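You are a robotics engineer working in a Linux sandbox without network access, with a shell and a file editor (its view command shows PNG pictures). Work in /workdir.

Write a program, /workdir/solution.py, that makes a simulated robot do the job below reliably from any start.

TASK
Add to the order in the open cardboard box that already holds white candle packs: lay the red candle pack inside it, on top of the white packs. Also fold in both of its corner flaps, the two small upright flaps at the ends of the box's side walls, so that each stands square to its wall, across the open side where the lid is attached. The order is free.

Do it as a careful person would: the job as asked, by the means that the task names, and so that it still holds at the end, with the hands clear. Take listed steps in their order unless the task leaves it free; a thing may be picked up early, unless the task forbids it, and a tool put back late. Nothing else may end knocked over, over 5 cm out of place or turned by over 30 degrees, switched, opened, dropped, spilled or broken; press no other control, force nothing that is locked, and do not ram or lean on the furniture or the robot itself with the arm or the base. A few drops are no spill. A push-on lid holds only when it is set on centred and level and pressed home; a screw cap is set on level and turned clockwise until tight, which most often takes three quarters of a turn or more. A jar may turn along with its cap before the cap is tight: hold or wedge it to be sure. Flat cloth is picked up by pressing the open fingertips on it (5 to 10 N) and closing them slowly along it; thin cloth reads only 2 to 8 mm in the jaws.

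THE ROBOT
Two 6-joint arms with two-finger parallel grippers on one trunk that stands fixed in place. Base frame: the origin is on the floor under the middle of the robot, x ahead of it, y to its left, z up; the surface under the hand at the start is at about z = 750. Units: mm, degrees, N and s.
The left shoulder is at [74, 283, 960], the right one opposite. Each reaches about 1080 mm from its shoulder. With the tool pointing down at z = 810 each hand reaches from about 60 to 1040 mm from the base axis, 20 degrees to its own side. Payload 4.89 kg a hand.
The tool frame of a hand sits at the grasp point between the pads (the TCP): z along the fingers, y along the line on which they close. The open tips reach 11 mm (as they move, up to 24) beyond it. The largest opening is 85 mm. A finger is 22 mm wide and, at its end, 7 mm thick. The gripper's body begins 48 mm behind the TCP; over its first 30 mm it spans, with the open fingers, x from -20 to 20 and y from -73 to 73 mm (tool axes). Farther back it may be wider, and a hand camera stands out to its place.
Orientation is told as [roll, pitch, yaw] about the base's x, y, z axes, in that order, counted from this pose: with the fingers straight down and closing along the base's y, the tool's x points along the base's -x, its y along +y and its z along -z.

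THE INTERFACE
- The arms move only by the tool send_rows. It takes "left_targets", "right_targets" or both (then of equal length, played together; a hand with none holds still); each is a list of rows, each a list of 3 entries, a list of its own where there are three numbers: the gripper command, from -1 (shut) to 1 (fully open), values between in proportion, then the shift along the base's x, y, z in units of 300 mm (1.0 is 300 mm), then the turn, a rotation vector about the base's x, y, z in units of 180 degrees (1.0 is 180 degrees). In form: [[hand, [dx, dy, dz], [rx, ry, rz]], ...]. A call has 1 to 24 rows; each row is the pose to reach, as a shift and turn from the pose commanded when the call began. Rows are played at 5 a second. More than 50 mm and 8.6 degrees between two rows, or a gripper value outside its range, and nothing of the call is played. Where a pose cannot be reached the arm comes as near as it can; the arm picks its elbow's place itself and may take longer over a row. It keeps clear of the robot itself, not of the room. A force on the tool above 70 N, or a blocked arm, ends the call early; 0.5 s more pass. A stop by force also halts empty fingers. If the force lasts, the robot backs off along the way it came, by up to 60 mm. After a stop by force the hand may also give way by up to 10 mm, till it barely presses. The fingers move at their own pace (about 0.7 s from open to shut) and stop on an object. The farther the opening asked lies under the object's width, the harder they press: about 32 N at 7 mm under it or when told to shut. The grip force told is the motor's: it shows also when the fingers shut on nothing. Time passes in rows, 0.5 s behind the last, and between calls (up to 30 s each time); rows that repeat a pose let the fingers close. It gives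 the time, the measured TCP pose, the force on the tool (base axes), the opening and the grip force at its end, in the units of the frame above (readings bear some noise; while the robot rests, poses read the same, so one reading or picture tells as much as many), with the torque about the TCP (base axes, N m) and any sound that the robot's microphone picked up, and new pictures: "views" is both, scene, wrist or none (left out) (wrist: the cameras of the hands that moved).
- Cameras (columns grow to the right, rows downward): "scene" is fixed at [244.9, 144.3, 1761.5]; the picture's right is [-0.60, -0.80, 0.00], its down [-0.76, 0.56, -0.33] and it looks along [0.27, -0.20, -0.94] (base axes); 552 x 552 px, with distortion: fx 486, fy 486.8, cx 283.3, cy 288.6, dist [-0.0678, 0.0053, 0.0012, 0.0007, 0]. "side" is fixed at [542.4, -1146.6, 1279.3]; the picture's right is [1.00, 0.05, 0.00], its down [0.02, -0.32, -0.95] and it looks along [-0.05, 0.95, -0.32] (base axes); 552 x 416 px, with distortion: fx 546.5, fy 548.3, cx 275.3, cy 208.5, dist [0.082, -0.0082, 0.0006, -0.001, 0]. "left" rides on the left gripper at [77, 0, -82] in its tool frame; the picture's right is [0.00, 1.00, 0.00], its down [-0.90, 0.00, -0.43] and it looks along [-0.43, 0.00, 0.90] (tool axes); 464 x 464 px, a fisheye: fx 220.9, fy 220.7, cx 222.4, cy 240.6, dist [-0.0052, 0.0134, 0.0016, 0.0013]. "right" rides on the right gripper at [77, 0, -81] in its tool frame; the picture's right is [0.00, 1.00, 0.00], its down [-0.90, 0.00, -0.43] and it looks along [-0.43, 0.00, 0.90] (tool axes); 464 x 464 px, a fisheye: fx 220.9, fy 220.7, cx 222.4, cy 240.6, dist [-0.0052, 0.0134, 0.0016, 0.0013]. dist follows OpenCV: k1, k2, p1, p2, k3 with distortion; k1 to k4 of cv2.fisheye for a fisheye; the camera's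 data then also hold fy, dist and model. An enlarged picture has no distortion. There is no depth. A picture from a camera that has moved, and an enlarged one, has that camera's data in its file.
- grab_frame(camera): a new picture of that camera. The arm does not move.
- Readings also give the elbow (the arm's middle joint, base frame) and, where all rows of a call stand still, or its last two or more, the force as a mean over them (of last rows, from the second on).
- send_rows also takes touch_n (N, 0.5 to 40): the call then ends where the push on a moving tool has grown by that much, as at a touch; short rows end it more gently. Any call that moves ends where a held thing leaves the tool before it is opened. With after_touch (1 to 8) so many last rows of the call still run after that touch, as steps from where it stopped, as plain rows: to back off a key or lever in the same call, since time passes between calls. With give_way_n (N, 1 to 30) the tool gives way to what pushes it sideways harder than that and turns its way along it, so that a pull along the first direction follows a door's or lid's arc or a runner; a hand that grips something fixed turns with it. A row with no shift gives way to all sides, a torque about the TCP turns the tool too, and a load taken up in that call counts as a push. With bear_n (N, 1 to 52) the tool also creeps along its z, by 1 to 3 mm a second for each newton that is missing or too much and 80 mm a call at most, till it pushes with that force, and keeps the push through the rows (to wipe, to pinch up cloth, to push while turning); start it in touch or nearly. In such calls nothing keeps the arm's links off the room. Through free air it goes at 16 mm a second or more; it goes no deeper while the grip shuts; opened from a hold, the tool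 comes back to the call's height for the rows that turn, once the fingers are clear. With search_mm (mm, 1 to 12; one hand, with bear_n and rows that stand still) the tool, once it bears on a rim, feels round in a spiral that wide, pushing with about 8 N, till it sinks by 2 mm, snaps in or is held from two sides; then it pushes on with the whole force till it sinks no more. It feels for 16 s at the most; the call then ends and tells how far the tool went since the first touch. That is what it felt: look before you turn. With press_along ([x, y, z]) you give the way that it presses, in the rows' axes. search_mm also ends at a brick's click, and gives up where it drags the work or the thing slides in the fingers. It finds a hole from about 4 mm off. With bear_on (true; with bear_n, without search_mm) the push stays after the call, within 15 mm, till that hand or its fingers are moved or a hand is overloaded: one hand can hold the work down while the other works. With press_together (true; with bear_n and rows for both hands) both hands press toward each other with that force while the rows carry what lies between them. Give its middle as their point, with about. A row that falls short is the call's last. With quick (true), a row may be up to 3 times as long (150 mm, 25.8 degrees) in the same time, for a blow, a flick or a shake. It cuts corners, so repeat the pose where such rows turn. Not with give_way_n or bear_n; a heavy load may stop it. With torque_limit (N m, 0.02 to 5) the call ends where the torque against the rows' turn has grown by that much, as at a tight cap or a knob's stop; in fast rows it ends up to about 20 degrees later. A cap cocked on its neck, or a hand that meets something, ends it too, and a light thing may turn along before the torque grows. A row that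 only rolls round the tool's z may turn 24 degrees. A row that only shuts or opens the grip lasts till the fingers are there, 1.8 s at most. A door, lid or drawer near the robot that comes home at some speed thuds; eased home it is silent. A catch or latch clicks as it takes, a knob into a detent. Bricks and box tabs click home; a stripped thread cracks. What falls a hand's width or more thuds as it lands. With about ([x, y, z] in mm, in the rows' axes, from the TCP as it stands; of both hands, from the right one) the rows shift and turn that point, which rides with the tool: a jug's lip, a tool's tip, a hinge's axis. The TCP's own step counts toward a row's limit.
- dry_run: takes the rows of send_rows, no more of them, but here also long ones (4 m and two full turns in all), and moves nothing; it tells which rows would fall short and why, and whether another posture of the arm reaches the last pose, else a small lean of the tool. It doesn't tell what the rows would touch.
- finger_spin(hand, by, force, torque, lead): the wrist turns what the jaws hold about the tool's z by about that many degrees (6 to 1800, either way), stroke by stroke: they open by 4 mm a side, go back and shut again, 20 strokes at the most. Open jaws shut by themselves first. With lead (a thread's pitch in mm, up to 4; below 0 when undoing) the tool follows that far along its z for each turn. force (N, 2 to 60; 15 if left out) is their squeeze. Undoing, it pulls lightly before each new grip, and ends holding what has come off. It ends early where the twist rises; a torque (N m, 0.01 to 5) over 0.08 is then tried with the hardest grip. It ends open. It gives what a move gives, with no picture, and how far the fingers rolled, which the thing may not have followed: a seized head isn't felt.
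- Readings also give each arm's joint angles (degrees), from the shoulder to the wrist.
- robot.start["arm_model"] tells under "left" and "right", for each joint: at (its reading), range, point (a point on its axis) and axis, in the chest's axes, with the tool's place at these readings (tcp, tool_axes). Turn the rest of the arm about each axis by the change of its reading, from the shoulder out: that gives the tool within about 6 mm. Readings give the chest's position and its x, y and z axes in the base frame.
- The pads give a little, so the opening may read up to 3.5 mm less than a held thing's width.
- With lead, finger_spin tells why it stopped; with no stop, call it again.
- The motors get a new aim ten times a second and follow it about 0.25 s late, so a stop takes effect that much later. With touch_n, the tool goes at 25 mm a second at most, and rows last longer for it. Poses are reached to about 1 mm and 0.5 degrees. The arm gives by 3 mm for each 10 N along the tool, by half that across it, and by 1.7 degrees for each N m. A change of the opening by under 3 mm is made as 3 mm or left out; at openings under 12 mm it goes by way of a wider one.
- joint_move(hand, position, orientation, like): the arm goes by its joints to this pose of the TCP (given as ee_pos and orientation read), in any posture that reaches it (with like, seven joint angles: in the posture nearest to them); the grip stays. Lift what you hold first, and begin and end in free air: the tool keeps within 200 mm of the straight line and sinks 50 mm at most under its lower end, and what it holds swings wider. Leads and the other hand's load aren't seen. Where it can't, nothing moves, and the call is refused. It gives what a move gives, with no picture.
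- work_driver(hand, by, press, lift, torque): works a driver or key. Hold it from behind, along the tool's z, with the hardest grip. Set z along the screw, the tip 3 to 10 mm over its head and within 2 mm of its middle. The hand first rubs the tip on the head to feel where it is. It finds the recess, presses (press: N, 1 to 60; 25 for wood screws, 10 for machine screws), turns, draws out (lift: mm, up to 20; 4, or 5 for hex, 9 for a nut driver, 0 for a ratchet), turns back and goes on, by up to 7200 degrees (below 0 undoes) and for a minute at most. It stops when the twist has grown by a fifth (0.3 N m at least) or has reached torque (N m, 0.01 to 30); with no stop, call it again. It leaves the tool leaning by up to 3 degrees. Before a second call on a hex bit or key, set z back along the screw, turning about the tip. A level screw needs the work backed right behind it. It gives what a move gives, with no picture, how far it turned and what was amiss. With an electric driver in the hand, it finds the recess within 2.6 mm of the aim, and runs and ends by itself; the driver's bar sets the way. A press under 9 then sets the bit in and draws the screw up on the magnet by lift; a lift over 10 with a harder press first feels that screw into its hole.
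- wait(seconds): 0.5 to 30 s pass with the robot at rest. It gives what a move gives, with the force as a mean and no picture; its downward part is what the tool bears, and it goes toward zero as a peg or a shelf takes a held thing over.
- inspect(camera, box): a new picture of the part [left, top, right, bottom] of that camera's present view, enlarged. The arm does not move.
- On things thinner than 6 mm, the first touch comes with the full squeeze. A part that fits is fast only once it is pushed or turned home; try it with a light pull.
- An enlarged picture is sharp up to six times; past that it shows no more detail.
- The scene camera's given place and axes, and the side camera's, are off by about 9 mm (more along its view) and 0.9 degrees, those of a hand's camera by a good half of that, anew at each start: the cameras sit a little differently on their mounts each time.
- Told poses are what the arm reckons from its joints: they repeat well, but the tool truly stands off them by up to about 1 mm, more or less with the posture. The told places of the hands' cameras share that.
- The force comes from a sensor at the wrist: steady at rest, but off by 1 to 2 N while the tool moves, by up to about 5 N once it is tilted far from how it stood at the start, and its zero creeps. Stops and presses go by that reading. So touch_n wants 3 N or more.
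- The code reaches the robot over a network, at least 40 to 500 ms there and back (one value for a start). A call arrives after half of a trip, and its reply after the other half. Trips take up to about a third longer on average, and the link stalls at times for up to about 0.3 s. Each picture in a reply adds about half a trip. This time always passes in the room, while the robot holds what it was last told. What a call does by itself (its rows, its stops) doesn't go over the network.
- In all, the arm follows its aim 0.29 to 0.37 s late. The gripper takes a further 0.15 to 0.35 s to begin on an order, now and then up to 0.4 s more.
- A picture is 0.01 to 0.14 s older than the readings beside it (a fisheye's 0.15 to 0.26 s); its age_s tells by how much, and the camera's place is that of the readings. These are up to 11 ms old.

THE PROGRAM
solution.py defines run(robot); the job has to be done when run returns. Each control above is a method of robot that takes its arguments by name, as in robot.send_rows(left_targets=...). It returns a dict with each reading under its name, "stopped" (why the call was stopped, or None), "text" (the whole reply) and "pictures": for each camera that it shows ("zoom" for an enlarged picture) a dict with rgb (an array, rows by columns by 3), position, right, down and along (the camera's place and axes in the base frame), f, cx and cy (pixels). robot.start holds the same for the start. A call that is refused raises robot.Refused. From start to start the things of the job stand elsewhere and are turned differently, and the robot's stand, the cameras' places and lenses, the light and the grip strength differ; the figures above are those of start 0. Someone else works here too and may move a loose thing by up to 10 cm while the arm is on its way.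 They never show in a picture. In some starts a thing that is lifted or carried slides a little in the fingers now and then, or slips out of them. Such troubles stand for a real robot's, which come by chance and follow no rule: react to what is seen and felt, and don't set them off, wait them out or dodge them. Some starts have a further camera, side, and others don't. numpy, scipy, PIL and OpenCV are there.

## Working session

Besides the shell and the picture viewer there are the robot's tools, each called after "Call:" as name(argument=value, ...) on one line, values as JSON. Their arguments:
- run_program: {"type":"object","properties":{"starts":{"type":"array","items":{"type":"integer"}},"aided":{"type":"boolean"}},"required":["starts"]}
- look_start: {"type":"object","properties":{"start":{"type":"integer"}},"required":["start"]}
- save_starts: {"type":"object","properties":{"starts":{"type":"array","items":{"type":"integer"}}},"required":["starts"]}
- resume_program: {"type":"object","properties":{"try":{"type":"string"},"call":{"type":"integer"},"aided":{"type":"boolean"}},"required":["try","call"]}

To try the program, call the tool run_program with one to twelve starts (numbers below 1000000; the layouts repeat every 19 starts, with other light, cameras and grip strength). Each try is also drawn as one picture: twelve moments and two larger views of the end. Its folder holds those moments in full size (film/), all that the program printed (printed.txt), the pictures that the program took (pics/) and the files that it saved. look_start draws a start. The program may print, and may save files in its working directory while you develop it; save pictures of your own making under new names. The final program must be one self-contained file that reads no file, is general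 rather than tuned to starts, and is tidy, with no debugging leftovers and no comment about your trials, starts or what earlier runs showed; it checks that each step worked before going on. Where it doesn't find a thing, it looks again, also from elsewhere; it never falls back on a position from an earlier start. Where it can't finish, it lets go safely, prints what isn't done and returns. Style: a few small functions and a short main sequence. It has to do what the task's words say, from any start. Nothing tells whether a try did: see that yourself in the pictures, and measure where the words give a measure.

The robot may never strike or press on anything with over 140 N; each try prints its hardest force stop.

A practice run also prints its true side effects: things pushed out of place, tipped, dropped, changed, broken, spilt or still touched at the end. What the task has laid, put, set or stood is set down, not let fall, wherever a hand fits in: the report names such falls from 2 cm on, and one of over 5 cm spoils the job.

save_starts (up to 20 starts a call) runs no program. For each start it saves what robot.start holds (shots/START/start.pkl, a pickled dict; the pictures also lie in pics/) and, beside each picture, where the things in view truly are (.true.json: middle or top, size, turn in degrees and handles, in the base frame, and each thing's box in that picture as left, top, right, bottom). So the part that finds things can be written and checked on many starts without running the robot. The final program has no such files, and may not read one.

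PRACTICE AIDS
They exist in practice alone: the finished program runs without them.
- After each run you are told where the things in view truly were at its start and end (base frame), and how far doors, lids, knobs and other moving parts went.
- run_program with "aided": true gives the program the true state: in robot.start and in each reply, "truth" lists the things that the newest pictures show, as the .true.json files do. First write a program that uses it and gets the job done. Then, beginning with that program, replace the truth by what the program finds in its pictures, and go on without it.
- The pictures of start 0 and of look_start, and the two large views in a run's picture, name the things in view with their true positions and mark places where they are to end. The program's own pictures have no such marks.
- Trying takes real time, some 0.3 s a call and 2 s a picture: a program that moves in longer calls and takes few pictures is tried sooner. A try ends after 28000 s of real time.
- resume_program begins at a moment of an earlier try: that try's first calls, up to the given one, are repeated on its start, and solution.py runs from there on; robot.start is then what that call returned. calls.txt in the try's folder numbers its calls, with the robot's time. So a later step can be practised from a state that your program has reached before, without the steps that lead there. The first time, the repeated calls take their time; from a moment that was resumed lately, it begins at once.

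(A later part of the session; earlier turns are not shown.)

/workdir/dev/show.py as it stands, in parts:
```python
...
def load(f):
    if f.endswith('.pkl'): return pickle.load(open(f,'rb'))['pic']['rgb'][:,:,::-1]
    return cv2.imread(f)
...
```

Call:
run_program(starts=[0], aided=true)

```text
start 0: the program ran to its end; ended at 1 s after 4 calls; force stops 0; side effects: none; picture: runs/008_start0/film.png
truly, at the start (base frame, mm): candle pack middle [444.0, -214.0, 758.0], turned 179.0 degrees; inside of the open box top [769.0, 67.0, 752.0], turned 0.0 degrees; open box right corner flap middle [848.0, 172.0, 786.0], turned to 42.0 degrees (shut 90.0, open 0.0); open box left corner flap middle [684.0, 176.0, 786.0], turned to 30.0 degrees (shut 90.0, open 0.0); candle pack middle [500.0, 0.0, 758.0], turned -90.0 degrees; third blank left front corner flap middle [730.0, -256.0, 755.0], turned to 0.0 degrees (shut 90.0, open 0.0); top blank left front corner flap middle [734.0, -255.0, 757.0], turned to 0.0 degrees (shut 90.0, open 0.0); bottom blank left front corner flap middle [726.0, -256.0, 751.0], turned to 0.0 degrees (shut 90.0, open 0.0); second blank left front corner flap middle [730.0, -253.0, 753.0], turned to 0.0 degrees (shut 90.0, open 0.0); candle pack middle [713.0, 29.0, 760.0], turned 2.0 degrees; open cardboard box middle [769.0, 64.0, 785.0], turned 0.0 degrees; open box left side flap middle [637.0, 296.0, 755.0], turned to 7.0 degrees (shut 90.0, open 0.0); top blank locking flap middle [657.0, -393.0, 757.0], turned to -0.0 degrees (shut 90.0, open 0.0); second blank locking flap middle [653.0, -391.0, 753.0], turned to -0.0 degrees (shut 90.0, open 0.0); third blank locking flap middle [655.0, -395.0, 755.0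], turned to -0.0 degrees (shut 90.0, open 0.0); bottom blank locking flap middle [651.0, -395.0, 751.0], turned to -0.0 degrees (shut 90.0, open 0.0)
truly, at the end (base frame, mm): candle pack middle [444.0, -214.0, 758.0], turned 179.0 degrees; inside of the open box top [769.0, 67.0, 752.0], turned 0.0 degrees; open box right corner flap middle [848.0, 172.0, 786.0], turned to 42.0 degrees (shut 90.0, open 0.0); open box left corner flap middle [684.0, 176.0, 786.0], turned to 30.0 degrees (shut 90.0, open 0.0); candle pack middle [500.0, 0.0, 758.0], turned -90.0 degrees; third blank left front corner flap middle [730.0, -256.0, 755.0], turned to 0.0 degrees (shut 90.0, open 0.0); top blank left front corner flap middle [734.0, -255.0, 757.0], turned to 0.0 degrees (shut 90.0, open 0.0); bottom blank left front corner flap middle [726.0, -256.0, 751.0], turned to 0.0 degrees (shut 90.0, open 0.0); second blank left front corner flap middle [730.0, -253.0, 753.0], turned to 0.0 degrees (shut 90.0, open 0.0); candle pack middle [713.0, 29.0, 760.0], turned 2.0 degrees; open cardboard box middle [769.0, 64.0, 785.0], turned 0.0 degrees; open box left side flap middle [637.0, 296.0, 755.0], turned to 7.0 degrees (shut 90.0, open 0.0); top blank locking flap middle [657.0, -393.0, 757.0], turned to -0.0 degrees (shut 90.0, open 0.0); second blank locking flap middle [653.0, -391.0, 753.0], turned to -0.0 degrees (shut 90.0, open 0.0); third blank locking flap middle [655.0, -395.0, 755.0], turned to -0.0 degrees (shut 90.0, open 0.0); bottom blank locking flap middle [651.0, -395.0, 751.0], turned to -0.0 degrees (shut 90.0, open 0.0)
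truly, parts that move: open box right corner flap turns from 90 (shut) to 0 (open) degrees: 42 at the start, 42 to 42 on the way, 42 at the end; open box left corner flap turns from 90 (shut) to 0 (open) degrees: 30 at the start, 30 to 30 on the way, 30 at the end; third blank left front corner flap turns from 90 (shut) to 0 (open) degrees: 0 at the start, 0 to 0 on the way, 0 at the end; top blank left front corner flap turns from 90 (shut) to 0 (open) degrees: 0 at the start, 0 to 0 on the way, 0 at the end; bottom blank left front corner flap turns from 90 (shut) to 0 (open) degrees: 0 at the start, 0 to 0 on the way, 0 at the end; second blank left front corner flap turns from 90 (shut) to 0 (open) degrees: 0 at the start, 0 to 0 on the way, 0 at the end; open box left side flap turns from 90 (shut) to 0 (open) degrees: 7 at the start, 7 to 7 on the way, 7 at the end; top blank locking flap turns from 90 (shut) to 0 (open) degrees: -0 at the start, -0 to -0 on the way, -0 at the end
ner flap', 'centre': [734.0, -255.0, 757.0], 'handles': [[700.0, -241.0, 757.0]], 'moves': 'turns', 'axis': [0.0, 1.0, 0.0], 'pivot': [769.0, -290.0, 757.0], 'now': 0.0, 'shut_open': [90.0, 0.0]}, {'name': 'bottom blank left front corner flap', 'centre': [726.0, -256.0, 751.0], 'handles': [[691.0, -242.0, 751.0]], 'moves': 'turns', 'axis': [-0.02, 1.0, 0.0], 'pivot': [761.0, -291.0, 751.0], 'now': 0.0, 'shut_open': [90.0, 0.0]}, {'name': 'second blank left front corner flap', 'centre': [730.0, -253.0, 753.0], 'handles': [[696.0, -239.0, 753.0]], 'moves': 'turns', 'axis': [0.0, 1.0, 0.0], 'pivot': [765.0, -289.0, 753.0], 'now': 0.0, 'shut_open': [90.0, 0.0]}, {'name': 'candle pack', 'centre': [713.0, 29.0, 760.0], 'size': [80.0, 75.0, 17.0], 'yaw': 2.0, 'tilt': 0, 'foot_top_z': [752.0, 769.0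]}, {'name': 'open cardboard box', 'centre': [769.0, 64.0, 785.0], 'size': [207.0, 169.0, 70.0], 'yaw': 0.0, 'tilt': 0, 'foot_top_z': [750.0, 820.0]}, {'name': 'open box left side flap', 'centre': [637.0, 296.0, 755.0], 'handles': [[602.0, 279.0, 759.0]], 'moves': 'turns', 'axis': [0.0, 1.0, 0.0], 'pivot': [670.0, 219.0, 751.0], 'now': 7.0, 'shut_open': [90.0, 0.0]}, {'name': 'top blank locking flap', 'centre': [657.0, -393.0, 757.0], 'handles': [[624.0, -393.0, 757.0]], 'moves': 'turns', 'axis': [0.0, 1.0, 0.0], 'pivot': [690.0, -393.0, 757.0], 'now': -0.0, 'shut_open': [90.0, 0.0]}, {'name': 'second blank locking flap', 'centre': [653.0, -391.0, 753.0], 'handles': [[620.0, -391.0, 753.0]], 'moves': 'turns', 'axis': [0.0, 1.0, 0.0], 'pivot': [686.0, -391.0, 753.0], 'now': -0.0, 'shut_open': [90.0, 0.0]}, {'name': 'third blank locking flap', 'centre': [655.0, -395.0, 755.0], 'handles': [[622.0, -396.0, 755.0]], 'moves': 'turns', 'axis': [-0.01, 1.0, 0.0], 'pivot': [688.0, -395.0, 755.0], 'now': -0.0, 'shut_open': [90.0, 0.0]}, {'name': 'bottom blank locking flap', 'centre': [651.0, -395.0, 751.0], 'handles': [[618.0, -396.0, 751.0]], 'moves': 'turns', 'axis': [-0.02, 1.0, 0.0], 'pivot': [684.0, -394.0, 751.0], 'now': -0.0, 'shut_open': [90.0, 0.0]}]}
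['stopped', 'text', 'time_s', 'left_ee_pos', 'left_orientation', 'left_wrist_force', 'left_mean force', 'left_ft_torque', 'left_finger_gap', 'left_gripper_force', 'left_joint angles', 'left_elbow', 'right_ee_pos', 'right_orientation', 'right_wrist_force', 'right_mean force', 'right_ft_torque', 'right_finger_gap', 'right_gripper_force', 'right_joint angles', 'right_elbow', 'chest position', 'chest axes', 'truth', 'pictures']
```

```bash
cd /workdir; cat runs/006_start0/printed.txt | sed "s/'truth': \[.*\]}$//" | cut -c1-900
```

```text
cat: runs/006_start0/printed.txt: No such file or directory
```

```bash
cd /workdir; ls; ls dev runs; cat dev/vis.py
```

```text
dev
pics
runs
shots
solution.py
start0
dev:
cam0.py
collect.py
lib0.py
m0.png
m12.png
m6.png
mont.py
overview.py
show.py
t1.py
t2.py
t3.py
t4.py
t5.py
v.png
vis.py

runs:
002_start0
003_start0
004_start18
004_start5
005_start1
005_start12
005_start14
005_start2
008_start0
import numpy as np
import cv2
from scipy.ndimage import map_coordinates
from scipy.optimize import least_squares
from scipy.spatial.transform import Rotation

TABLE = 750.0
UP = np.array([0.0, 0.0, 1.0])
BOX_HALF, BOX_FRONT, BOX_HIGH = 103.5, -87.5, 70.0
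HINGE_X, HINGE_Y, FLAP_LONG = 102.5, 79.0, 70.0
PACK_WIDE, PACK_HIGH = 75.0, 17.0

def turn(yaw, pitch=0.0, roll=0.0):
    return Rotation.from_euler("xyz", [roll, pitch, yaw], degrees=True).as_matrix()

def placed(pose, points):
    return np.asarray(points, float) @ turn(*pose[3:]).T + pose[:3]

def project(pic, points):
    q = (points - pic["position"]) @ np.array([pic["right"], pic["down"], pic["along"]]).T
    mount = pic.get("mount", np.zeros(6))
    x, y, z = np.moveaxis(q + mount[:3] + np.cross(np.radians(mount[3:]), q), -1, 0)
    k = pic.get("dist", np.zeros(5))
    if pic.get("model") == "fisheye":
        r = np.hypot(x, y) + 1e-9
        t = np.arctan2(r, z)
        s = t * (1 + k[0] * t**2 + k[1] * t**4 + k[2] * t**6 + k[3] * t**8) / r
        u, v = x * s, y * s
    else:
        x, y = np.clip([x, y] / np.maximum(z, 1.0), -1.2, 1.2)
        r2 = x * x + y * y
        s = 1 + k[0] * r2 + k[1] * r2**2 + k[4] * r2**3
        u = x * s + 2 * k[2] * x * y + k[3] * (r2 + 2 * x * x)
        v = y * s + 2 * k[3] * x * y + k[2] * (r2 + 2 * y * y)
    return np.stack([pic["cx"] + pic["f"] * u, pic["cy"] + pic.get("fy", pic["f"]) * v], -1)

def sample(image, pixels):
    return map_coordinates(image, [pixels[..., 1], pixels[..., 0]], order=1, mode="nearest")

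def prepared(pic, mount=np.zeros(6)):
    rgb = cv2.GaussianBlur(pic["rgb"].astype(np.float32), (0, 0), 0.7)
    r, g, b = np.moveaxis(rgb, -1, 0)
    return dict(pic, mount=mount, grey=(r + g + b) / 3, card=r - b, red=r - 2 * g + b)

def line(a, b, outward, count):
    return np.linspace(a, b, count), np.tile(np.array(outward, float), (count, 1))

def joined(parts):
    return tuple(np.vstack(column) for column in zip(*parts))

def box_outline():
    parts = []
    for s in (-1, 1):
        parts.append(line((s * BOX_HALF, -68, BOX_HIGH), (s * BOX_HALF, 72, BOX_HIGH), (s, 0, 0), 30))
        parts.append(line((s * 20, BOX_FRONT, BOX_HIGH), (s * 90, BOX_FRONT, BOX_HIGH), (0, -1, 0), 15))
    return joined(parts)

def find_edges(pic, colour, points, outward, reach):
    at = project(pic, points)
    along = project(pic, points + np.cross(UP, outward)) - at
    normal = along[:, ::-1] * [1, -1] / np.linalg.norm(along, axis=1, keepdims=True)
    normal *= np.sign(np.sum(normal * (project(pic, points + outward) - at), 1, keepdims=True))
    steps = np.arange(-reach - 1, reach + 1.01, 0.25)
    profile = sample(pic[colour], at[:, None] + steps[:, None] * normal[:, None])
    drop = profile[:, :-8] - profile[:, 8:]
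    found = at + steps[4:-4][drop.argmax(1), None] * normal
    return found, normal, drop.max(1) > 8

def fit(outline, colour, pics, pose, freedom, mount_freedom=np.zeros(6), reaches=(14, 8, 4, 3)):
    start = np.r_[pose, pics[0]["mount"]]
    spread = np.r_[freedom, mount_freedom]
    free = spread > 0
    def state(v):
        s = start.copy(); s[free] += v * spread[free]
        return s[:6], [dict(pic, mount=s[6:]) for pic in pics]
    def misses(v, edges):
        pose, views = state(v)
        points = placed(pose, outline[0])
        return np.concatenate([np.where(seen, np.sum((project(pic, points) - found) * normal, 1), 99.0)
                               for pic, (found, normal, seen) in zip(views, edges)])
    v = np.zeros(free.sum())
    for reach in reaches:
        pose, views = state(v)
        edges = [find_edges(pic, colour, placed(pose, outline[0]), outline[1] @ turn(*pose[3:]).T, reach) for pic in views]
        soft = reach / 3
        v = least_squares(lambda v: np.r_[soft * np.arctan(misses(v, edges) / soft), v], v).x
    pose, views = state(v)
    m = misses(v, edges)
    return pose, views[0]["mount"], np.mean(np.abs(m) < 1.2), m

CANDLE_AT, CANDLE_RADIUS, LABEL_HALF = (20.0, 18.8), 18.0, (27.3, 38.0)

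def off_candles(x, y):
    return np.hypot(np.abs(x) - CANDLE_AT[0], np.abs(y) - CANDLE_AT[1]) - CANDLE_RADIUS

def off_label(x, y):
    return np.hypot(x, np.maximum(np.abs(y) - (LABEL_HALF[1] - LABEL_HALF[0]), 0)) - LABEL_HALF[0]

def pack_outline():
    a = np.radians(np.arange(2.5, 360, 5))
    ring = np.c_[np.cos(a), np.sin(a), 0 * a]
    parts = []
    for sx in (-1, 1):
        for sy in (-1, 1):
            rim = CANDLE_RADIUS * ring + [sx * CANDLE_AT[0], sy * CANDLE_AT[1], PACK_HIGH - 1]
            shown = off_label(*rim.T[:2]) > 3
            parts.append((rim[shown], ring[shown]))
    label = LABEL_HALF[0] * ring + np.c_[0 * a, np.sign(ring[:, 1]) * (LABEL_HALF[1] - LABEL_HALF[0]), 0 * a + PACK_HIGH]
    shown = off_candles(*label.T[:2]) < -3
    return joined(parts + [(label[shown], -ring[shown])])

def pack_pattern(x, y):
    candles, label = off_candles(x, y), off_label(x, y)
    return [((candles < -1) & (label > 1), True), (label < -1, False), ((candles > 3) & (candles < 12), False)]

def box_pattern(x, y):
    def area(x0, x1, y0, y1):
        return (np.abs(x) >= x0) & (np.abs(x) <= x1) & (y >= y0) & (y <= y1)
    return [(area(0, 95, 90, 200), True), (area(95, 105, -80, 75) | area(0, 100, -88, -78), True),
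            (area(30, 80, -60, 65), False), (area(150, 175, -90, 100) | area(0, 110, -160, -135), False)]

def search(pic, colour, low, pattern, size, level, centre, half, cell, yaws):
    def grid(extent):
        n = int(extent / cell)
        return np.mgrid[-n:n + 1, -n:n + 1] * cell
    x, y = grid(half + size)
    pixels = project(pic, np.stack([x + centre[0], y + centre[1], 0 * x + level], -1))
    share = np.clip((pic[colour] / (pic["grey"] + 20) - low) / 0.2, 0, 1)
    plan = sample(share, pixels).astype(np.float32)
    plan[((pixels < 0) | (pixels > np.array(share.shape[::-1]) - 1)).any(-1)] = 0.3
    u, v = grid(size)
    best = (-1.0, None)
    for yaw in yaws:
        c, s = np.cos(np.radians(yaw)), np.sin(np.radians(yaw))
        scores = np.prod([cv2.matchTemplate(plan if coloured else 1 - plan, np.float32(part / part.sum()), cv2.TM_CCORR)
                          for part, coloured in pattern(c * u + s * v, c * v - s * u)], axis=0)
        i, j = np.unravel_index(scores.argmax(), scores.shape)
        if scores[i, j] > best[0]:
            k = len(u) // 2
            best = (scores[i, j], np.array([centre[0] + x[i + k, 0], centre[1] + y[0, j + k], TABLE, yaw, 0, 0]))
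    return best

def on_flap(side, angle, out, off, height):
    a = np.radians(angle)
    x = side * (HINGE_X - out * np.sin(a) + off * np.cos(a))
    y = HINGE_Y + out * np.cos(a) + off * np.sin(a)
    return np.stack(np.broadcast_arrays(x, y, height), -1)

def flap_scores(pics, box, side):
    angles = np.arange(-10, 100, 0.25)[:, None]
    out = np.linspace(14, FLAP_LONG - 3, 24)
    score = 0
    for pic in pics:
        eye = (pic["position"] - box[:3]) @ turn(box[3])
        hinge = on_flap(side, angles, 0, 0, 0)
        far = -np.sign(np.sum((eye - hinge) * (on_flap(side, angles, 0, 1, 0) - hinge), -1))
        near, beyond = (project(pic, placed(box, on_flap(side, angles, out, far * off, BOX_HIGH))) for off in (0.0, 2.0))
        step = np.hypot(*(sample(pic[c], near) - sample(pic[c], beyond) for c in ("grey", "card")))
        score = score + np.sqrt(step).mean(1) / len(pics)
    return angles[:,0], score
```

```bash
cd /workdir; cat dev/lib0.py; echo ------; cat dev/collect.py; echo -----; sed "s/'truth': \[.*\]}$//" runs/008_start0/printed.txt | cut -c1-900
```

```text
import numpy as np, cv2, pickle, json
from scipy.spatial.transform import Rotation as Rot
R0 = np.diag([-1.0, 1.0, -1.0])
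def rpy(r, p, y): return Rot.from_euler('xyz', [r, p, y], degrees=True).as_matrix() @ R0
class Bot:
    def __init__(s, robot):
        s.r = robot; s.last = robot.start; s.grip = {'left': 1.0, 'right': 1.0}
        for h in s.grip: s.grip[h] = float(np.clip(s.last[h+'_finger_gap']/42.5-1,-1,1))
        s.truth = {}; s.note(robot.start); s.n=0
    def note(s, rep):
        if 'left_ee_pos' in rep: s.last = rep
        tr = rep.get('truth')
        if tr:
            if isinstance(tr, dict): tr = tr.get('things', tr)
            s.newest = tr
            for t in tr:
                if t['name']!='candle pack': s.truth[t['name']]=t
        return rep
    def pose(s, h): return np.array(s.last[h+'_ee_pos']), rpy(*s.last[h+'_orientation'])
    def go(s, h, p=None, R=None, grip=None, step=45, hold=0, **kw):
        p0, Ra = s.pose(h)
        p = p0 if p is None else np.array(p, float); R = Ra if R is None else R
        if grip is not None: s.grip[h] = grip
        rv = Rot.from_matrix(R @ Ra.T).as_rotvec(degrees=True); d = p - p0
        n = max(1, int(np.ceil(max(np.linalg.norm(d)/step, np.linalg.norm(rv)/8.0))))
        done = 0
        while done < n:
            k = min(24-hold, n-done)
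            rows = [[s.grip[h], (d*(i+1)/n/300).tolist(), (rv*(i+1)/n/180).tolist()] for i in range(k)]
            done += k
            if done == n: rows += [rows[-1]]*hold
            rep = s.note(s.r.send_rows(**{h+'_targets': rows}, **kw))
            if rep['stopped']: print('STOP', rep['stopped']); break
        return rep
    def save(s, name, pic):
        pickle.dump({'pic':pic,'truth':s.newest,'read':{k:v for k,v in s.last.items() if k not in('pictures','arm_model')}}, open(name+'.pkl','wb'))
    def snap(s, cam, name):
        rep = s.note(s.r.grab_frame(camera=cam)); pic = rep['pictures'][cam]; s.save(name,pic); return pic
    def zoom(s, cam, box, name):
        rep = s.note(s.r.inspect(camera=cam, box=box)); pic = rep['pictures']['zoom']; s.save(name,pic); return pic
    def thing(s,name): 
        return [t for t in s.newest if t['name']==name]
    def path(s, h, poses, hold=0, **kw):
        p0, Ra = s.pose(h)
        rows = [[s.grip[h], ((np.array(p)-p0)/300).tolist(), (Rot.from_matrix(R @ Ra.T).as_rotvec(degrees=True)/180).tolist()] for p,R in poses]
        rows += [rows[-1]]*hold
        rep = s.note(s.r.send_rows(**{h+'_targets': rows}, **kw))
        if rep['stopped']: print('STOP', rep['stopped'])
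        return rep
    def state(s, cam='side'):
        s.note(s.r.grab_frame(camera=cam))
        out=[]
        for t in s.newest:
            if 'open box' in t['name'] and 'corner' in t['name']: out.append((t['name'][9:14], t['now'], t['pivot'][:2]))
            if t['name']=='candle pack' and 640<t['centre'][0]<900 and t['centre'][1]>0: out.append((t['centre'],t['yaw']))
        return out
------
import numpy as np, cv2, pickle, json
from scipy.spatial.transform import Rotation as Rot
R0 = np.diag([-1.0, 1.0, -1.0])
def rpy(r, p, y): return Rot.from_euler('xyz', [r, p, y], degrees=True).as_matrix() @ R0
class Bot:
    def __init__(s, robot):
        s.r = robot; s.last = robot.start; s.grip = {'left': 1.0, 'right': 1.0}
        for h in s.grip: s.grip[h] = float(np.clip(s.last[h+'_finger_gap']/42.5-1,-1,1))
        s.truth = {}; s.note(robot.start); s.n=0
    def note(s, rep):
        if 'left_ee_pos' in rep: s.last = rep
        tr = rep.get('truth')
        if tr:
            if isinstance(tr, dict): tr = tr.get('things', tr)
            s.newest = tr
            for t in tr:
                if t['name']!='candle pack': s.truth[t['name']]=t
        return rep
    def pose(s, h): return np.array(s.last[h+'_ee_pos']), rpy(*s.last[h+'_orientation'])
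    def go(s, h, p=None, R=None, grip=None, step=45, hold=0, **kw):
        p0, Ra = s.pose(h)
        p = p0 if p is None else np.array(p, float); R = Ra if R is None else R
        if grip is not None: s.grip[h] = grip
        rv = Rot.from_matrix(R @ Ra.T).as_rotvec(degrees=True); d = p - p0
        n = max(1, int(np.ceil(max(np.linalg.norm(d)/step, np.linalg.norm(rv)/8.0))))
        done = 0
        while done < n:
            k = min(24-hold, n-done)
            rows = [[s.grip[h], (d*(i+1)/n/300).tolist(), (rv*(i+1)/n/180).tolist()] for i in range(k)]
            done += k
            if done == n: rows += [rows[-1]]*hold
            rep = s.note(s.r.send_rows(**{h+'_targets': rows}, **kw))
            if rep['stopped']: print('STOP', rep['stopped']); break
        return rep
    def save(s, name, pic):
        pickle.dump({'pic':pic,'truth':s.newest,'read':{k:v for k,v in s.last.items() if k not in('pictures','arm_model')}}, open(name+'.pkl','wb'))
    def snap(s, cam, name):
        rep = s.note(s.r.grab_frame(camera=cam)); pic = rep['pictures'][cam]; s.save(name,pic); return pic
    def zoom(s, cam, box, name):
        rep = s.note(s.r.inspect(camera=cam, box=box)); pic = rep['pictures']['zoom']; s.save(name,pic); return pic
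    def thing(s,name): 
        return [t for t in s.newest if t['name']==name]
    def path(s, h, poses, hold=0, **kw):
        p0, Ra = s.pose(h)
        rows = [[s.grip[h], ((np.array(p)-p0)/300).tolist(), (Rot.from_matrix(R @ Ra.T).as_rotvec(degrees=True)/180).tolist()] for p,R in poses]
        rows += [rows[-1]]*hold
        rep = s.note(s.r.send_rows(**{h+'_targets': rows}, **kw))
        if rep['stopped']: print('STOP', rep['stopped'])
        return rep
    def state(s, cam='side'):
        s.note(s.r.grab_frame(camera=cam))
        out=[]
        for t in s.newest:
            if 'open box' in t['name'] and 'corner' in t['name']: out.append((t['name'][9:14], t['now'], t['pivot'][:2]))
            if t['name']=='candle pack' and 640<t['centre'][0]<900 and t['centre'][1]>0: out.append((t['centre'],t['yaw']))
        return out
def wrap(a,m=360): return (a+m/2)%m-m/2
def frame(b):
    t=b.truth['inside of the open box']; c=np.array(t['top'][:2]+[0.]); yaw=t['yaw']
    Rz=Rot.from_euler('z',yaw,degrees=True).as_matrix()
    return (lambda *q: c+Rz@np.array(q,float)), yaw
def pusher(W,yaw, sgn, ang, r=55, off=12, z=820):
    a=np.radians(ang); d=np.array([sgn*np.sin(a),np.cos(a),0]); n=np.array([-sgn*np.cos(a),np.sin(a),0])
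    p=np.array([-sgn*102.5,79,z])+r*d+off*n
    return W(*p), rpy(0,0,yaw+np.degrees(np.arctan2(-n[1],-n[0])))
def views(b,tag,which,grip=1):
    V={}
    W,yaw=frame(b)
    for nm,q,y,pit in [('A',(0,-40,940),-90,0),('B',(15,10,925),-20,0),('D',(-15,10,925),-160,0),('C',(0,60,915),-90,0),('E',(0,0,900),-90,25)]:
        V[nm]=(q,y,pit)
    for nm in which:
        q,y,pit=V[nm]
        b.go('left',W(*q),rpy(0,pit,yaw+y),grip=grip,hold=1); b.snap('left',tag+nm)
        if 'out of reach' in b.last['text']: print('REACH',tag,nm)
def run(robot):
    b = Bot(robot)
    red=robot.start['truth'][0]
    b.go('right',[380,-560,1080])
    b.snap('scene','scene0')
    views(b,'box0','BDAE')
    b.snap('scene','scene1'); red=b.newest[0] if b.newest[0]['name']=='candle pack' and abs(b.newest[0]['centre'][1]-red['centre'][1])<120 else red
    p=np.array(red['centre']); 
    b.go('left',b.pose('left')[0]*[1,1,0]+[0,0,930])
    b.go('left',[p[0]-20,p[1]+35,900],rpy(0,0,-60),hold=1); b.snap('left','pack0'); red=b.newest[0]
    p=np.array(red['centre']); y=wrap(red['yaw']+60,180)-60
    b.go('left',[p[0],p[1],830],rpy(0,0,y),hold=1); b.snap('left','pack1'); red=b.newest[0]; pass
    p=np.array(red['centre']); y=wrap(red['yaw']+60,180)-60
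    b.go('left',[p[0],p[1],795],rpy(0,0,y),hold=1); b.snap('left','pack2'); red=b.newest[0]; pass
    p=np.array(red['centre']); y=wrap(red['yaw']+60,180)-60
    b.go('left',[p[0],p[1],795],rpy(0,0,y))
    r=b.go('left',[p[0],p[1],767],rpy(0,0,y),step=5,touch_n=5); print(r['left_ee_pos'],r['left_wrist_force'])
    r=b.go('left',grip=70/42.5-1,hold=4); print('grip',r['left_finger_gap'],r['left_gripper_force'],r['left_wrist_force'],r['left_ee_pos'])
    b.snap('left','held0')
    r=b.go('left',[p[0],p[1],855],step=25); print('lift',r['left_finger_gap'],r['left_gripper_force'],r['left_wrist_force'])
    b.snap('left','held1'); print(b.newest[0]['centre'],b.newest[0].get('yaw'),b.newest[0].get('tilt'))
    b.snap('scene','scene2')
    W,yaw=frame(b)
    r=b.go('left',W(0,0,855),rpy(0,0,yaw-90),step=30,hold=1);print('over',r['left_finger_gap'],r['left_gripper_force'],r['left_wrist_force'])
    b.snap('left','held2'); print(b.newest[0]['centre'],b.newest[0].get('yaw'),b.newest[0].get('tilt'))
    W,yaw=frame(b)
    r=b.go('left',W(0,0,795),rpy(0,0,yaw-90),step=20)
    r=b.go('left',W(0,0,780),step=1.5,touch_n=3); print('down',r['left_ee_pos'],r['left_wrist_force'],r['left_finger_gap'])
    b.snap('left','held3')
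    r=b.go('left',grip=1,hold=3)
    r=b.go('left',W(0,0,870),step=25); b.snap('left','put'); print(b.newest[0]['centre'],b.newest[0].get('yaw'),b.newest[0].get('tilt'))
    views(b,'box1','C',-1)
    for sgn,a0,a1 in ((1,15,84),(-1,28,84),(1,75,90),(-1,75,90)):
        W,yaw=frame(b)
        p,R=pusher(W,yaw,sgn,a0)
        b.go('left',p+[0,0,50],R,grip=-1,hold=2); b.go('left',p,R,step=20)
        n=int(np.ceil((a1-a0)/4))
        r=b.path('left',[pusher(W,yaw,sgn,a) for a in np.linspace(a0,a1,n+1)[1:]],hold=1)
        p,R=pusher(W,yaw,sgn,a1,off=20); b.path('left',[(p,R),(p+[0,0,25],R),(p+[0,0,50],R)])
        if sgn<0:
            views(b,f'box{a1}','CA',-1); print(a1,b.truth['open box left corner flap']['now'],b.truth['open box right corner flap']['now'])
    b.snap('scene','scene3')
-----
{'stopped': None, 'text': 'every row is in reach', 'every row is in reach': '', 
{'stopped': None, 'text': 'left hand would fall short: row 1 (row 1: joint 3 at its end (1 is at the shoulder); short by 158.0 mm and 16.0 degrees; no clear posture reaches the last pose from here)', 'left hand would fall short': 'row 1 (row 1: joint 3 at its end (1 is at the shoulder); short by 158.0 mm and 16.0 degrees; no clear posture reaches the last pose from here)', 
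{'stopped': None, 'text': 'left hand would fall short: row 1 (row 1: the arm would meet the other arm; short by 268.0 mm and 29.0 degrees; no clear posture reaches the last pose from here; it does with the tool turned by [-14.0, -27.0, 0.0] degrees about the base axes)', 'left hand would fall short': 'row 1 (row 1: the arm would meet the other arm; short by 268.0 mm and 29.0 degrees; no clear posture reaches the last pose from here; it does with the tool turned by [-14.0, -27.0, 0.0] degrees about the base axes)', 
['stopped', 'text', 'time_s', 'left_ee_pos', 'left_orientation', 'left_wrist_force', 'left_mean force', 'left_ft_torque', 'left_finger_gap', 'left_gripper_force', 'left_joint angles', 'left_elbow', 'right_ee_pos', 'right_orientation', 'right_wrist_force', 'right_mean force', 'right_ft_torque', 'right_finger_gap', 'right_gripper_force', 'right_joint angles', 'right_elbow', 'chest position', 'chest axes', 'truth', 'pictures']
```

```bash
cd /workdir; cat dev/t2.py; echo ------; cat dev/t3.py; echo -----; cat dev/t4.py; echo ------; cat dev/t5.py; echo; cat dev/show.py; cat solution.py
```

```text
import sys,pickle; sys.path.insert(0,'dev')
from vis import *
np.set_printoptions(precision=2,suppress=True,linewidth=200)
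def L(f): return pickle.load(open(f,'rb'))
def calib(s):
    ds=[L(f'runs/005_start{s}/box0{n}.pkl') for n in 'BDAE']
    t=[t for d in ds for t in d['truth'] if t['name'].startswith('inside')][0]
    true=np.array([*t['top'][:2],750,t['yaw'],0,0.])
    return fit(box_outline(),'card',[prepared(d['pic']) for d in ds],true,[50,50,0,10,0,0],[6,6,15,.6,.6,.6],(20,14,8,4,3))[:2]
def pack_outline(cx=21,cy=19.8,r=17,z=15,lw=27,ll=37.2,lz=17,lx=0,ly=0,lr=0):
    a=np.linspace(0,2*np.pi,48,endpoint=False); ring=np.c_[np.cos(a),np.sin(a),0*a]
    C=np.array([[sx*cx,sy*cy,z] for sx in(-1,1) for sy in (-1,1)])
    P=(C[:,None]+r*ring).reshape(-1,3); N=np.tile(ring,(4,1))
    a=np.linspace(0,2*np.pi,72,endpoint=False)+np.pi/72; ring=np.c_[np.cos(a),np.sin(a),0*a]
    Q=(lw*ring+np.c_[0*a,np.sign(ring[:,1])*(ll-lw),0*a])@turn(lr).T+[lx,ly,lz]
    return P,N,Q,-ring
if __name__=='__main__':
    P,N,Q,M=pack_outline()
    keepP=np.hypot(P[:,0],np.maximum(abs(P[:,1])-10.2,0))>27+3
    keepQ=np.hypot(abs(Q[:,0])-21,abs(Q[:,1])-19.8)<17-3
    def outl(*a):
        P,N,Q,M=pack_outline(*a); return np.vstack([P[keepP],Q[keepQ]]),np.vstack([N[keepP],M[keepQ]])
    ims=[]
    for s in (1,2,12,14):
        box,mount=calib(s)
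        ds=[L(f'runs/005_start{s}/pack{n}.pkl') for n in '012']
        t=ds[2]['truth'][0]; true=np.array([*t['centre'][:2],750,t['yaw'],0,0.])
        pics=[prepared(d['pic'],mount) for d in ds]
        for p,d in zip(pics,ds):
            pose,_,q,m=fit(outl(),'red',[p],true,[20,20,20,20,0,0],reaches=(6,4,3))
            print(s,d['truth'][0]['centre'],(pose-true)[:4],round(q,2),round(np.std(m[abs(m)<1.2]),2))
        pose=true
        x0=np.array([21,19.8,17,15,27,37.2,17,0,0,0,0,0,0.])
        x=x0.copy()
        for it in range(3):
            def pts(x): 
                o=outl(*x[:10]); ps=true+[x[10],x[11],0,x[12],0,0]; return placed(ps,o[0]),o[1]@turn(ps[3]).T
            E=[find_edges(p,'red',*pts(x),4) for p in pics[1:]]
            f=lambda x: np.r_[np.concatenate([np.arctan(np.sum((project(p,pts(x)[0])-e[0])*e[1],1)) for p,e in zip(pics[1:],E)]),(x-x0)*[.1,.1,.1,1,.1,.1,1,.1,.1,.1,.1,.1,.1]]
            x=least_squares(f,x).x
        print('   dims',x)
        p=pics[1]
        g=np.arange(-55,55,.25); X,Y=np.meshgrid(g,-g); uv=project(p,placed(pose,np.stack([X,Y,X*0+16],-1))).astype(np.float32)
        im=cv2.remap(p['rgb'][:,:,::-1],uv[...,0],uv[...,1],cv2.INTER_CUBIC)
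        for q in outl()[0]: cv2.circle(im,(int((q[0]+55)*4),int((55-q[1])*4)),1,(255,0,0),-1)
        ims.append(im)
    cv2.imwrite('dev/v.png',np.hstack(ims))
------
import sys,pickle,json,glob,time; sys.path.insert(0,'dev')
from vis import *
np.set_printoptions(precision=0,suppress=True,linewidth=200)
wrap=lambda a,m=360:(a+m/2)%m-m/2
out=[]
for s in range(59):
    d=pickle.load(open(f'shots/{s}/start.pkl','rb'))
    T=json.load(open(f'shots/{s}/pics/000_scene.true.json'))['things']
    red=T[0]; box=T[1]
    p=prepared(d['pictures']['scene']); t0=time.time()
    sb,b=search(p,'card',.25,box_pattern,230,765,(650,0),550,5.,range(-180,180,4))
    sp,q=search(p,'red',.1,pack_pattern,60,767,(650,0),550,2.5,range(0,180,10))
    # best false matches, true thing blanked
    p2=dict(p); 
    for key,c,r in (('card',box['top'],70),('red',red['centre'],45)):
        u=project(p,np.array(c,float)); im=p[key].copy(); cv2.circle(im,(int(u[0]),int(u[1])),r,0,-1); p2[key]=im
    fb,_=search(p2,'card',.25,box_pattern,230,765,(650,0),550,5.,range(-180,180,8))
    fp,_=search(p2,'red',.1,pack_pattern,60,767,(650,0),550,2.5,range(0,180,20))
    out.append([s,sb,fb,np.linalg.norm(b[:2]-box['top'][:2]),abs(wrap(b[3]-box['yaw'])),sp,fp,np.linalg.norm(q[:2]-red['centre'][:2]),abs(wrap(q[3]-red['yaw'],180))])
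o=np.array(out); np.set_printoptions(precision=2)
print(o.min(0),o.max(0),sep='\n'); print(o[np.argsort(o[:,1])[:5]]); print(o[np.argsort(o[:,5])[:5]])
-----
import sys,pickle; sys.path.insert(0,'dev')
from vis import *
from t2 import calib,L
np.set_printoptions(precision=2,suppress=True,linewidth=200)
for s in (1,2,12,14):
    box,mount=calib(s)
    for names in (['box0A'],['box0A','box1C'],['box84A','box84C'],['box90A','box90C'],['box90C']):
        ds=[L(f'runs/005_start{s}/{n}.pkl') for n in names]
        pics=[prepared(d['pic'],mount) for d in ds]
        sb,b=search(pics[0],'card',.25,box_pattern,230,765,box[:2]+[40,30],150,4.,range(-180,180,3))
        pose,_,q,m=fit(box_outline(),'card',pics,b,[30,30,0,10,0,0])
        o=[]
        for side,nm in ((-1,'left'),(1,'right')):
            true=[t['now'] for t in ds[0]['truth'] if t['name']==f'open box {nm} corner flap'][0]
            a,sc=flap_scores(pics,pose,side); k=sc.argmax()
            o.append(f'{a[k]:.1f}/{true} sc {sc[k]:.1f} 2nd {sc[abs(a-a[k])>6].max():.1f}')
        print(s,names,f'{sb:.2f}',(b-box)[[0,1,3]],(pose-box)[[0,1,3]],f'q {q:.2f}',o)
    p=prepared(L(f'runs/005_start{s}/held2.pkl')['pic'],mount)
    sb,b=search(p,'card',.25,box_pattern,230,765,box[:2]+[40,30],150,4.,range(-180,180,3))
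    pose,_,q,m=fit(box_outline(),'card',[p],b,[30,30,0,10,0,0])
    print('  held',f'{sb:.2f}',(b-box)[[0,1,3]],(pose-box)[[0,1,3]],f'q {q:.2f}')
    for n,lev in (('pack0',767),('pack2',767),('held1',853),('held2',853),('put',786),('box90A',786)):
        d=L(f'runs/005_start{s}/{n}.pkl'); p=prepared(d['pic'],mount); t=d['truth'][0]
        sp,b=search(p,'red',.1,pack_pattern,60,lev,d['read']['left_ee_pos'][:2],200,2.,range(0,180,6)); b[2]=lev-17
        pose,_,q,m=fit(pack_outline(),'red',[p],b,[20,20,20,20,5,5],reaches=(8,5,3))
        print('  ',n,f'{sp:.2f}',pose[:3]+[0,0,8.4]-t['centre'],f"{(pose[3]-t['yaw']+90)%180-90:.1f}",pose[4:],f'q {q:.2f}')
------
import sys,pickle; sys.path.insert(0,'dev')
from vis import *
from t2 import calib,L
rows=[]
for s,names in ((14,['box0A','box1C']),(14,['box90A','box90C']),(12,['box0E','box84C'])):
    box,mount=calib(s); row=[]
    for n in names:
        d=L(f'runs/005_start{s}/{n}.pkl'); p=prepared(d['pic'],mount)
        X,Y=np.meshgrid(np.arange(-112,112,.25),np.arange(150,50,-.25)); uv=project(p,placed(box,np.stack([X,Y,X*0+70],-1))).astype(np.float32)
        im=cv2.remap(p['rgb'][:,:,::-1],uv[...,0],uv[...,1],cv2.INTER_CUBIC)
        for side,nm in ((-1,'left'),(1,'right')):
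            true=[t['now'] for t in d['truth'] if t['name']==f'open box {nm} corner flap'][0]
            for off in (-1,1):
                for q in on_flap(side,true,np.arange(0,71,10.),off,70): cv2.circle(im,(int(round((q[0]+112)*4)),int(round((150-q[1])*4))),1,(255,0,0),-1)
        row.append(im)
    rows.append(np.hstack(row))
cv2.imwrite('dev/v.png',np.vstack(rows))

import sys, pickle, cv2, numpy as np
def load(f):
    if f.endswith('.pkl'): return pickle.load(open(f,'rb'))['pic']['rgb'][:,:,::-1]
    return cv2.imread(f)
out=sys.argv[1]; ncol=int(sys.argv[2]); size=int(sys.argv[3])
ims=[]
for f in sys.argv[4:]:
    im=load(f); k=size/max(im.shape[:2]); im=cv2.resize(im,None,fx=k,fy=k,interpolation=cv2.INTER_CUBIC if k>1 else cv2.INTER_AREA)
    c=np.zeros((size,size,3),np.uint8); c[:im.shape[0],:im.shape[1]]=im[:size,:size]
    cv2.putText(c,'/'.join(f.split('/')[-2:])[-28:],(4,14),0,0.45,(0,255,255),1); ims.append(c)
while len(ims)%ncol: ims.append(ims[0]*0)
cv2.imwrite(out,np.vstack([np.hstack(ims[i:i+ncol]) for i in range(0,len(ims),ncol)]))
def run(robot):
    for d in ([0.5,-0.5,-0.5],[1.5,-1.8,-0.9],[0.3,-2.0,-0.9]):
        r=robot.dry_run(left_targets=[[1,d,[0,0,-0.4]]])
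        print({k:v for k,v in r.items() if k!='pictures'})
    r=robot.wait(seconds=0.5); print(list(r))
```

View /workdir/start0/pics/000_scene.png

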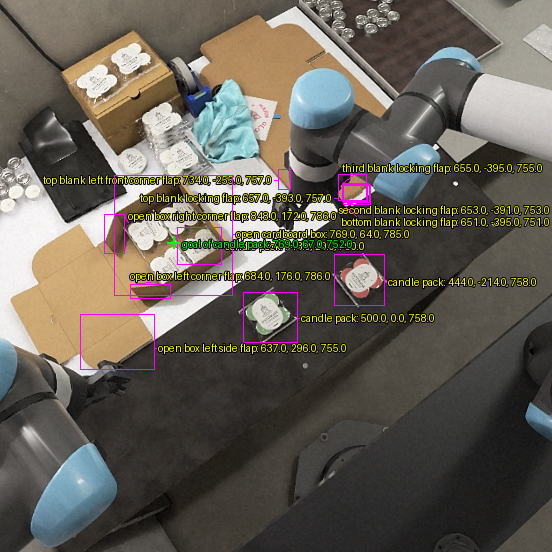

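```bash
cd /workdir; python dev/show.py dev/v.png 3 464 runs/005_start14/{box0A,box0E,held2,box1C,box90A,box90C}.pkl; cat runs/005_start14/printed.txt | cut -c1-300; python - <<'E'
import json
d=json.load(open('shots/0/pics/000_scene.true.json'))
for t in d['things']: print(t)
E
```

```text
[364.0, -130.9, 767.2] [-0.1, -0.6, 0.1]
grip 75.3 20.4 [0.4, -0.5, 0.3] [363.9, -130.9, 767.4]
lift 75.3 20.5 [-0.1, -0.3, -0.7]
[364.0, -131.0, 846.0] -49.0 0
over 75.3 20.9 [-0.2, -0.3, -0.7]
[719.0, 67.0, 846.0] -89.0 0
STOP stopped in row 8 (left hand): the force on the tool changed by as much as was asked; the commanded pose now lies on the row's line, as far along as the tool got
down [719.0, 67.0, 786.2] [0.3, -0.4, 0.4] 75.3
[719.0, 67.0, 777.0] -90.0 0
84 84.0 84.1
90 89.9 89.4
{'name': 'candle pack', 'centre': [444.0, -214.0, 758.0], 'size': [80.0, 75.0, 17.0], 'yaw': 179.0, 'tilt': 0, 'foot_top_z': [750.0, 767.0], 'box': [334, 254, 384, 305]}
{'name': 'inside of the open box', 'top': [769.0, 67.0, 752.0], 'size': [195.0, 154.0], 'yaw': 0.0}
{'name': 'open box right corner flap', 'centre': [848.0, 172.0, 786.0], 'handles': [[825.0, 197.0, 801.0]], 'moves': 'turns', 'axis': [0.0, 0.0, 1.0], 'pivot': [872.0, 146.0, 751.0], 'now': 42.0, 'shut_open': [90.0, 0.0], 'box': [104, 214, 124, 253]}
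{'name': 'open box left corner flap', 'centre': [684.0, 176.0, 786.0], 'handles': [[701.0, 206.0, 801.0]], 'moves': 'turns', 'axis': [0.0, 0.0, -1.0], 'pivot': [667.0, 146.0, 751.0], 'now': 30.0, 'shut_open': [90.0, 0.0], 'box': [130, 284, 170, 298]}
{'name': 'candle pack', 'centre': [500.0, 0.0, 758.0], 'size': [80.0, 75.0, 17.0], 'yaw': -90.0, 'tilt': 0, 'foot_top_z': [750.0, 767.0], 'box': [243, 292, 297, 342]}
{'name': 'third blank left front corner flap', 'centre': [730.0, -256.0, 755.0], 'handles': [[696.0, -242.0, 755.0]], 'moves': 'turns', 'axis': [-0.01, 1.0, 0.0], 'pivot': [765.0, -291.0, 755.0], 'now': 0.0, 'shut_open': [90.0, 0.0]}
{'name': 'top blank left front corner flap', 'centre': [734.0, -255.0, 757.0], 'handles': [[700.0, -241.0, 757.0]], 'moves': 'turns', 'axis': [0.0, 1.0, 0.0], 'pivot': [769.0, -290.0, 757.0], 'now': 0.0, 'shut_open': [90.0, 0.0], 'box': [278, 169, 290, 189]}
{'name': 'bottom blank left front corner flap', 'centre': [726.0, -256.0, 751.0], 'handles': [[691.0, -242.0, 751.0]], 'moves': 'turns', 'axis': [-0.02, 1.0, 0.0], 'pivot': [761.0, -291.0, 751.0], 'now': 0.0, 'shut_open': [90.0, 0.0]}
{'name': 'second blank left front corner flap', 'centre': [730.0, -253.0, 753.0], 'handles': [[696.0, -239.0, 753.0]], 'moves': 'turns', 'axis': [0.0, 1.0, 0.0], 'pivot': [765.0, -289.0, 753.0], 'now': 0.0, 'shut_open': [90.0, 0.0]}
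{'name': 'candle pack', 'centre': [713.0, 29.0, 760.0], 'size': [80.0, 75.0, 17.0], 'yaw': 2.0, 'tilt': 0, 'foot_top_z': [752.0, 769.0], 'box': [177, 227, 221, 264]}
{'name': 'open cardboard box', 'centre': [769.0, 64.0, 785.0], 'size': [207.0, 169.0, 70.0], 'yaw': 0.0, 'tilt': 0, 'foot_top_z': [750.0, 820.0], 'box': [114, 175, 232, 295]}
{'name': 'open box left side flap', 'centre': [637.0, 296.0, 755.0], 'handles': [[602.0, 279.0, 759.0]], 'moves': 'turns', 'axis': [0.0, 1.0, 0.0], 'pivot': [670.0, 219.0, 751.0], 'now': 7.0, 'shut_open': [90.0, 0.0], 'box': [80, 314, 154, 369]}
{'name': 'top blank locking flap', 'centre': [657.0, -393.0, 757.0], 'handles': [[624.0, -393.0, 757.0]], 'moves': 'turns', 'axis': [0.0, 1.0, 0.0], 'pivot': [690.0, -393.0, 757.0], 'now': -0.0, 'shut_open': [90.0, 0.0], 'box': [338, 174, 366, 200]}
{'name': 'second blank locking flap', 'centre': [653.0, -391.0, 753.0], 'handles': [[620.0, -391.0, 753.0]], 'moves': 'turns', 'axis': [0.0, 1.0, 0.0], 'pivot': [686.0, -391.0, 753.0], 'now': -0.0, 'shut_open': [90.0, 0.0], 'box': [343, 184, 369, 202]}
{'name': 'third blank locking flap', 'centre': [655.0, -395.0, 755.0], 'handles': [[622.0, -396.0, 755.0]], 'moves': 'turns', 'axis': [-0.01, 1.0, 0.0], 'pivot': [688.0, -395.0, 755.0], 'now': -0.0, 'shut_open': [90.0, 0.0], 'box': [342, 183, 367, 201]}
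{'name': 'bottom blank locking flap', 'centre': [651.0, -395.0, 751.0], 'handles': [[618.0, -396.0, 751.0]], 'moves': 'turns', 'axis': [-0.02, 1.0, 0.0], 'pivot': [684.0, -394.0, 751.0], 'now': -0.0, 'shut_open': [90.0, 0.0], 'box': [343, 185, 370, 204]}
```

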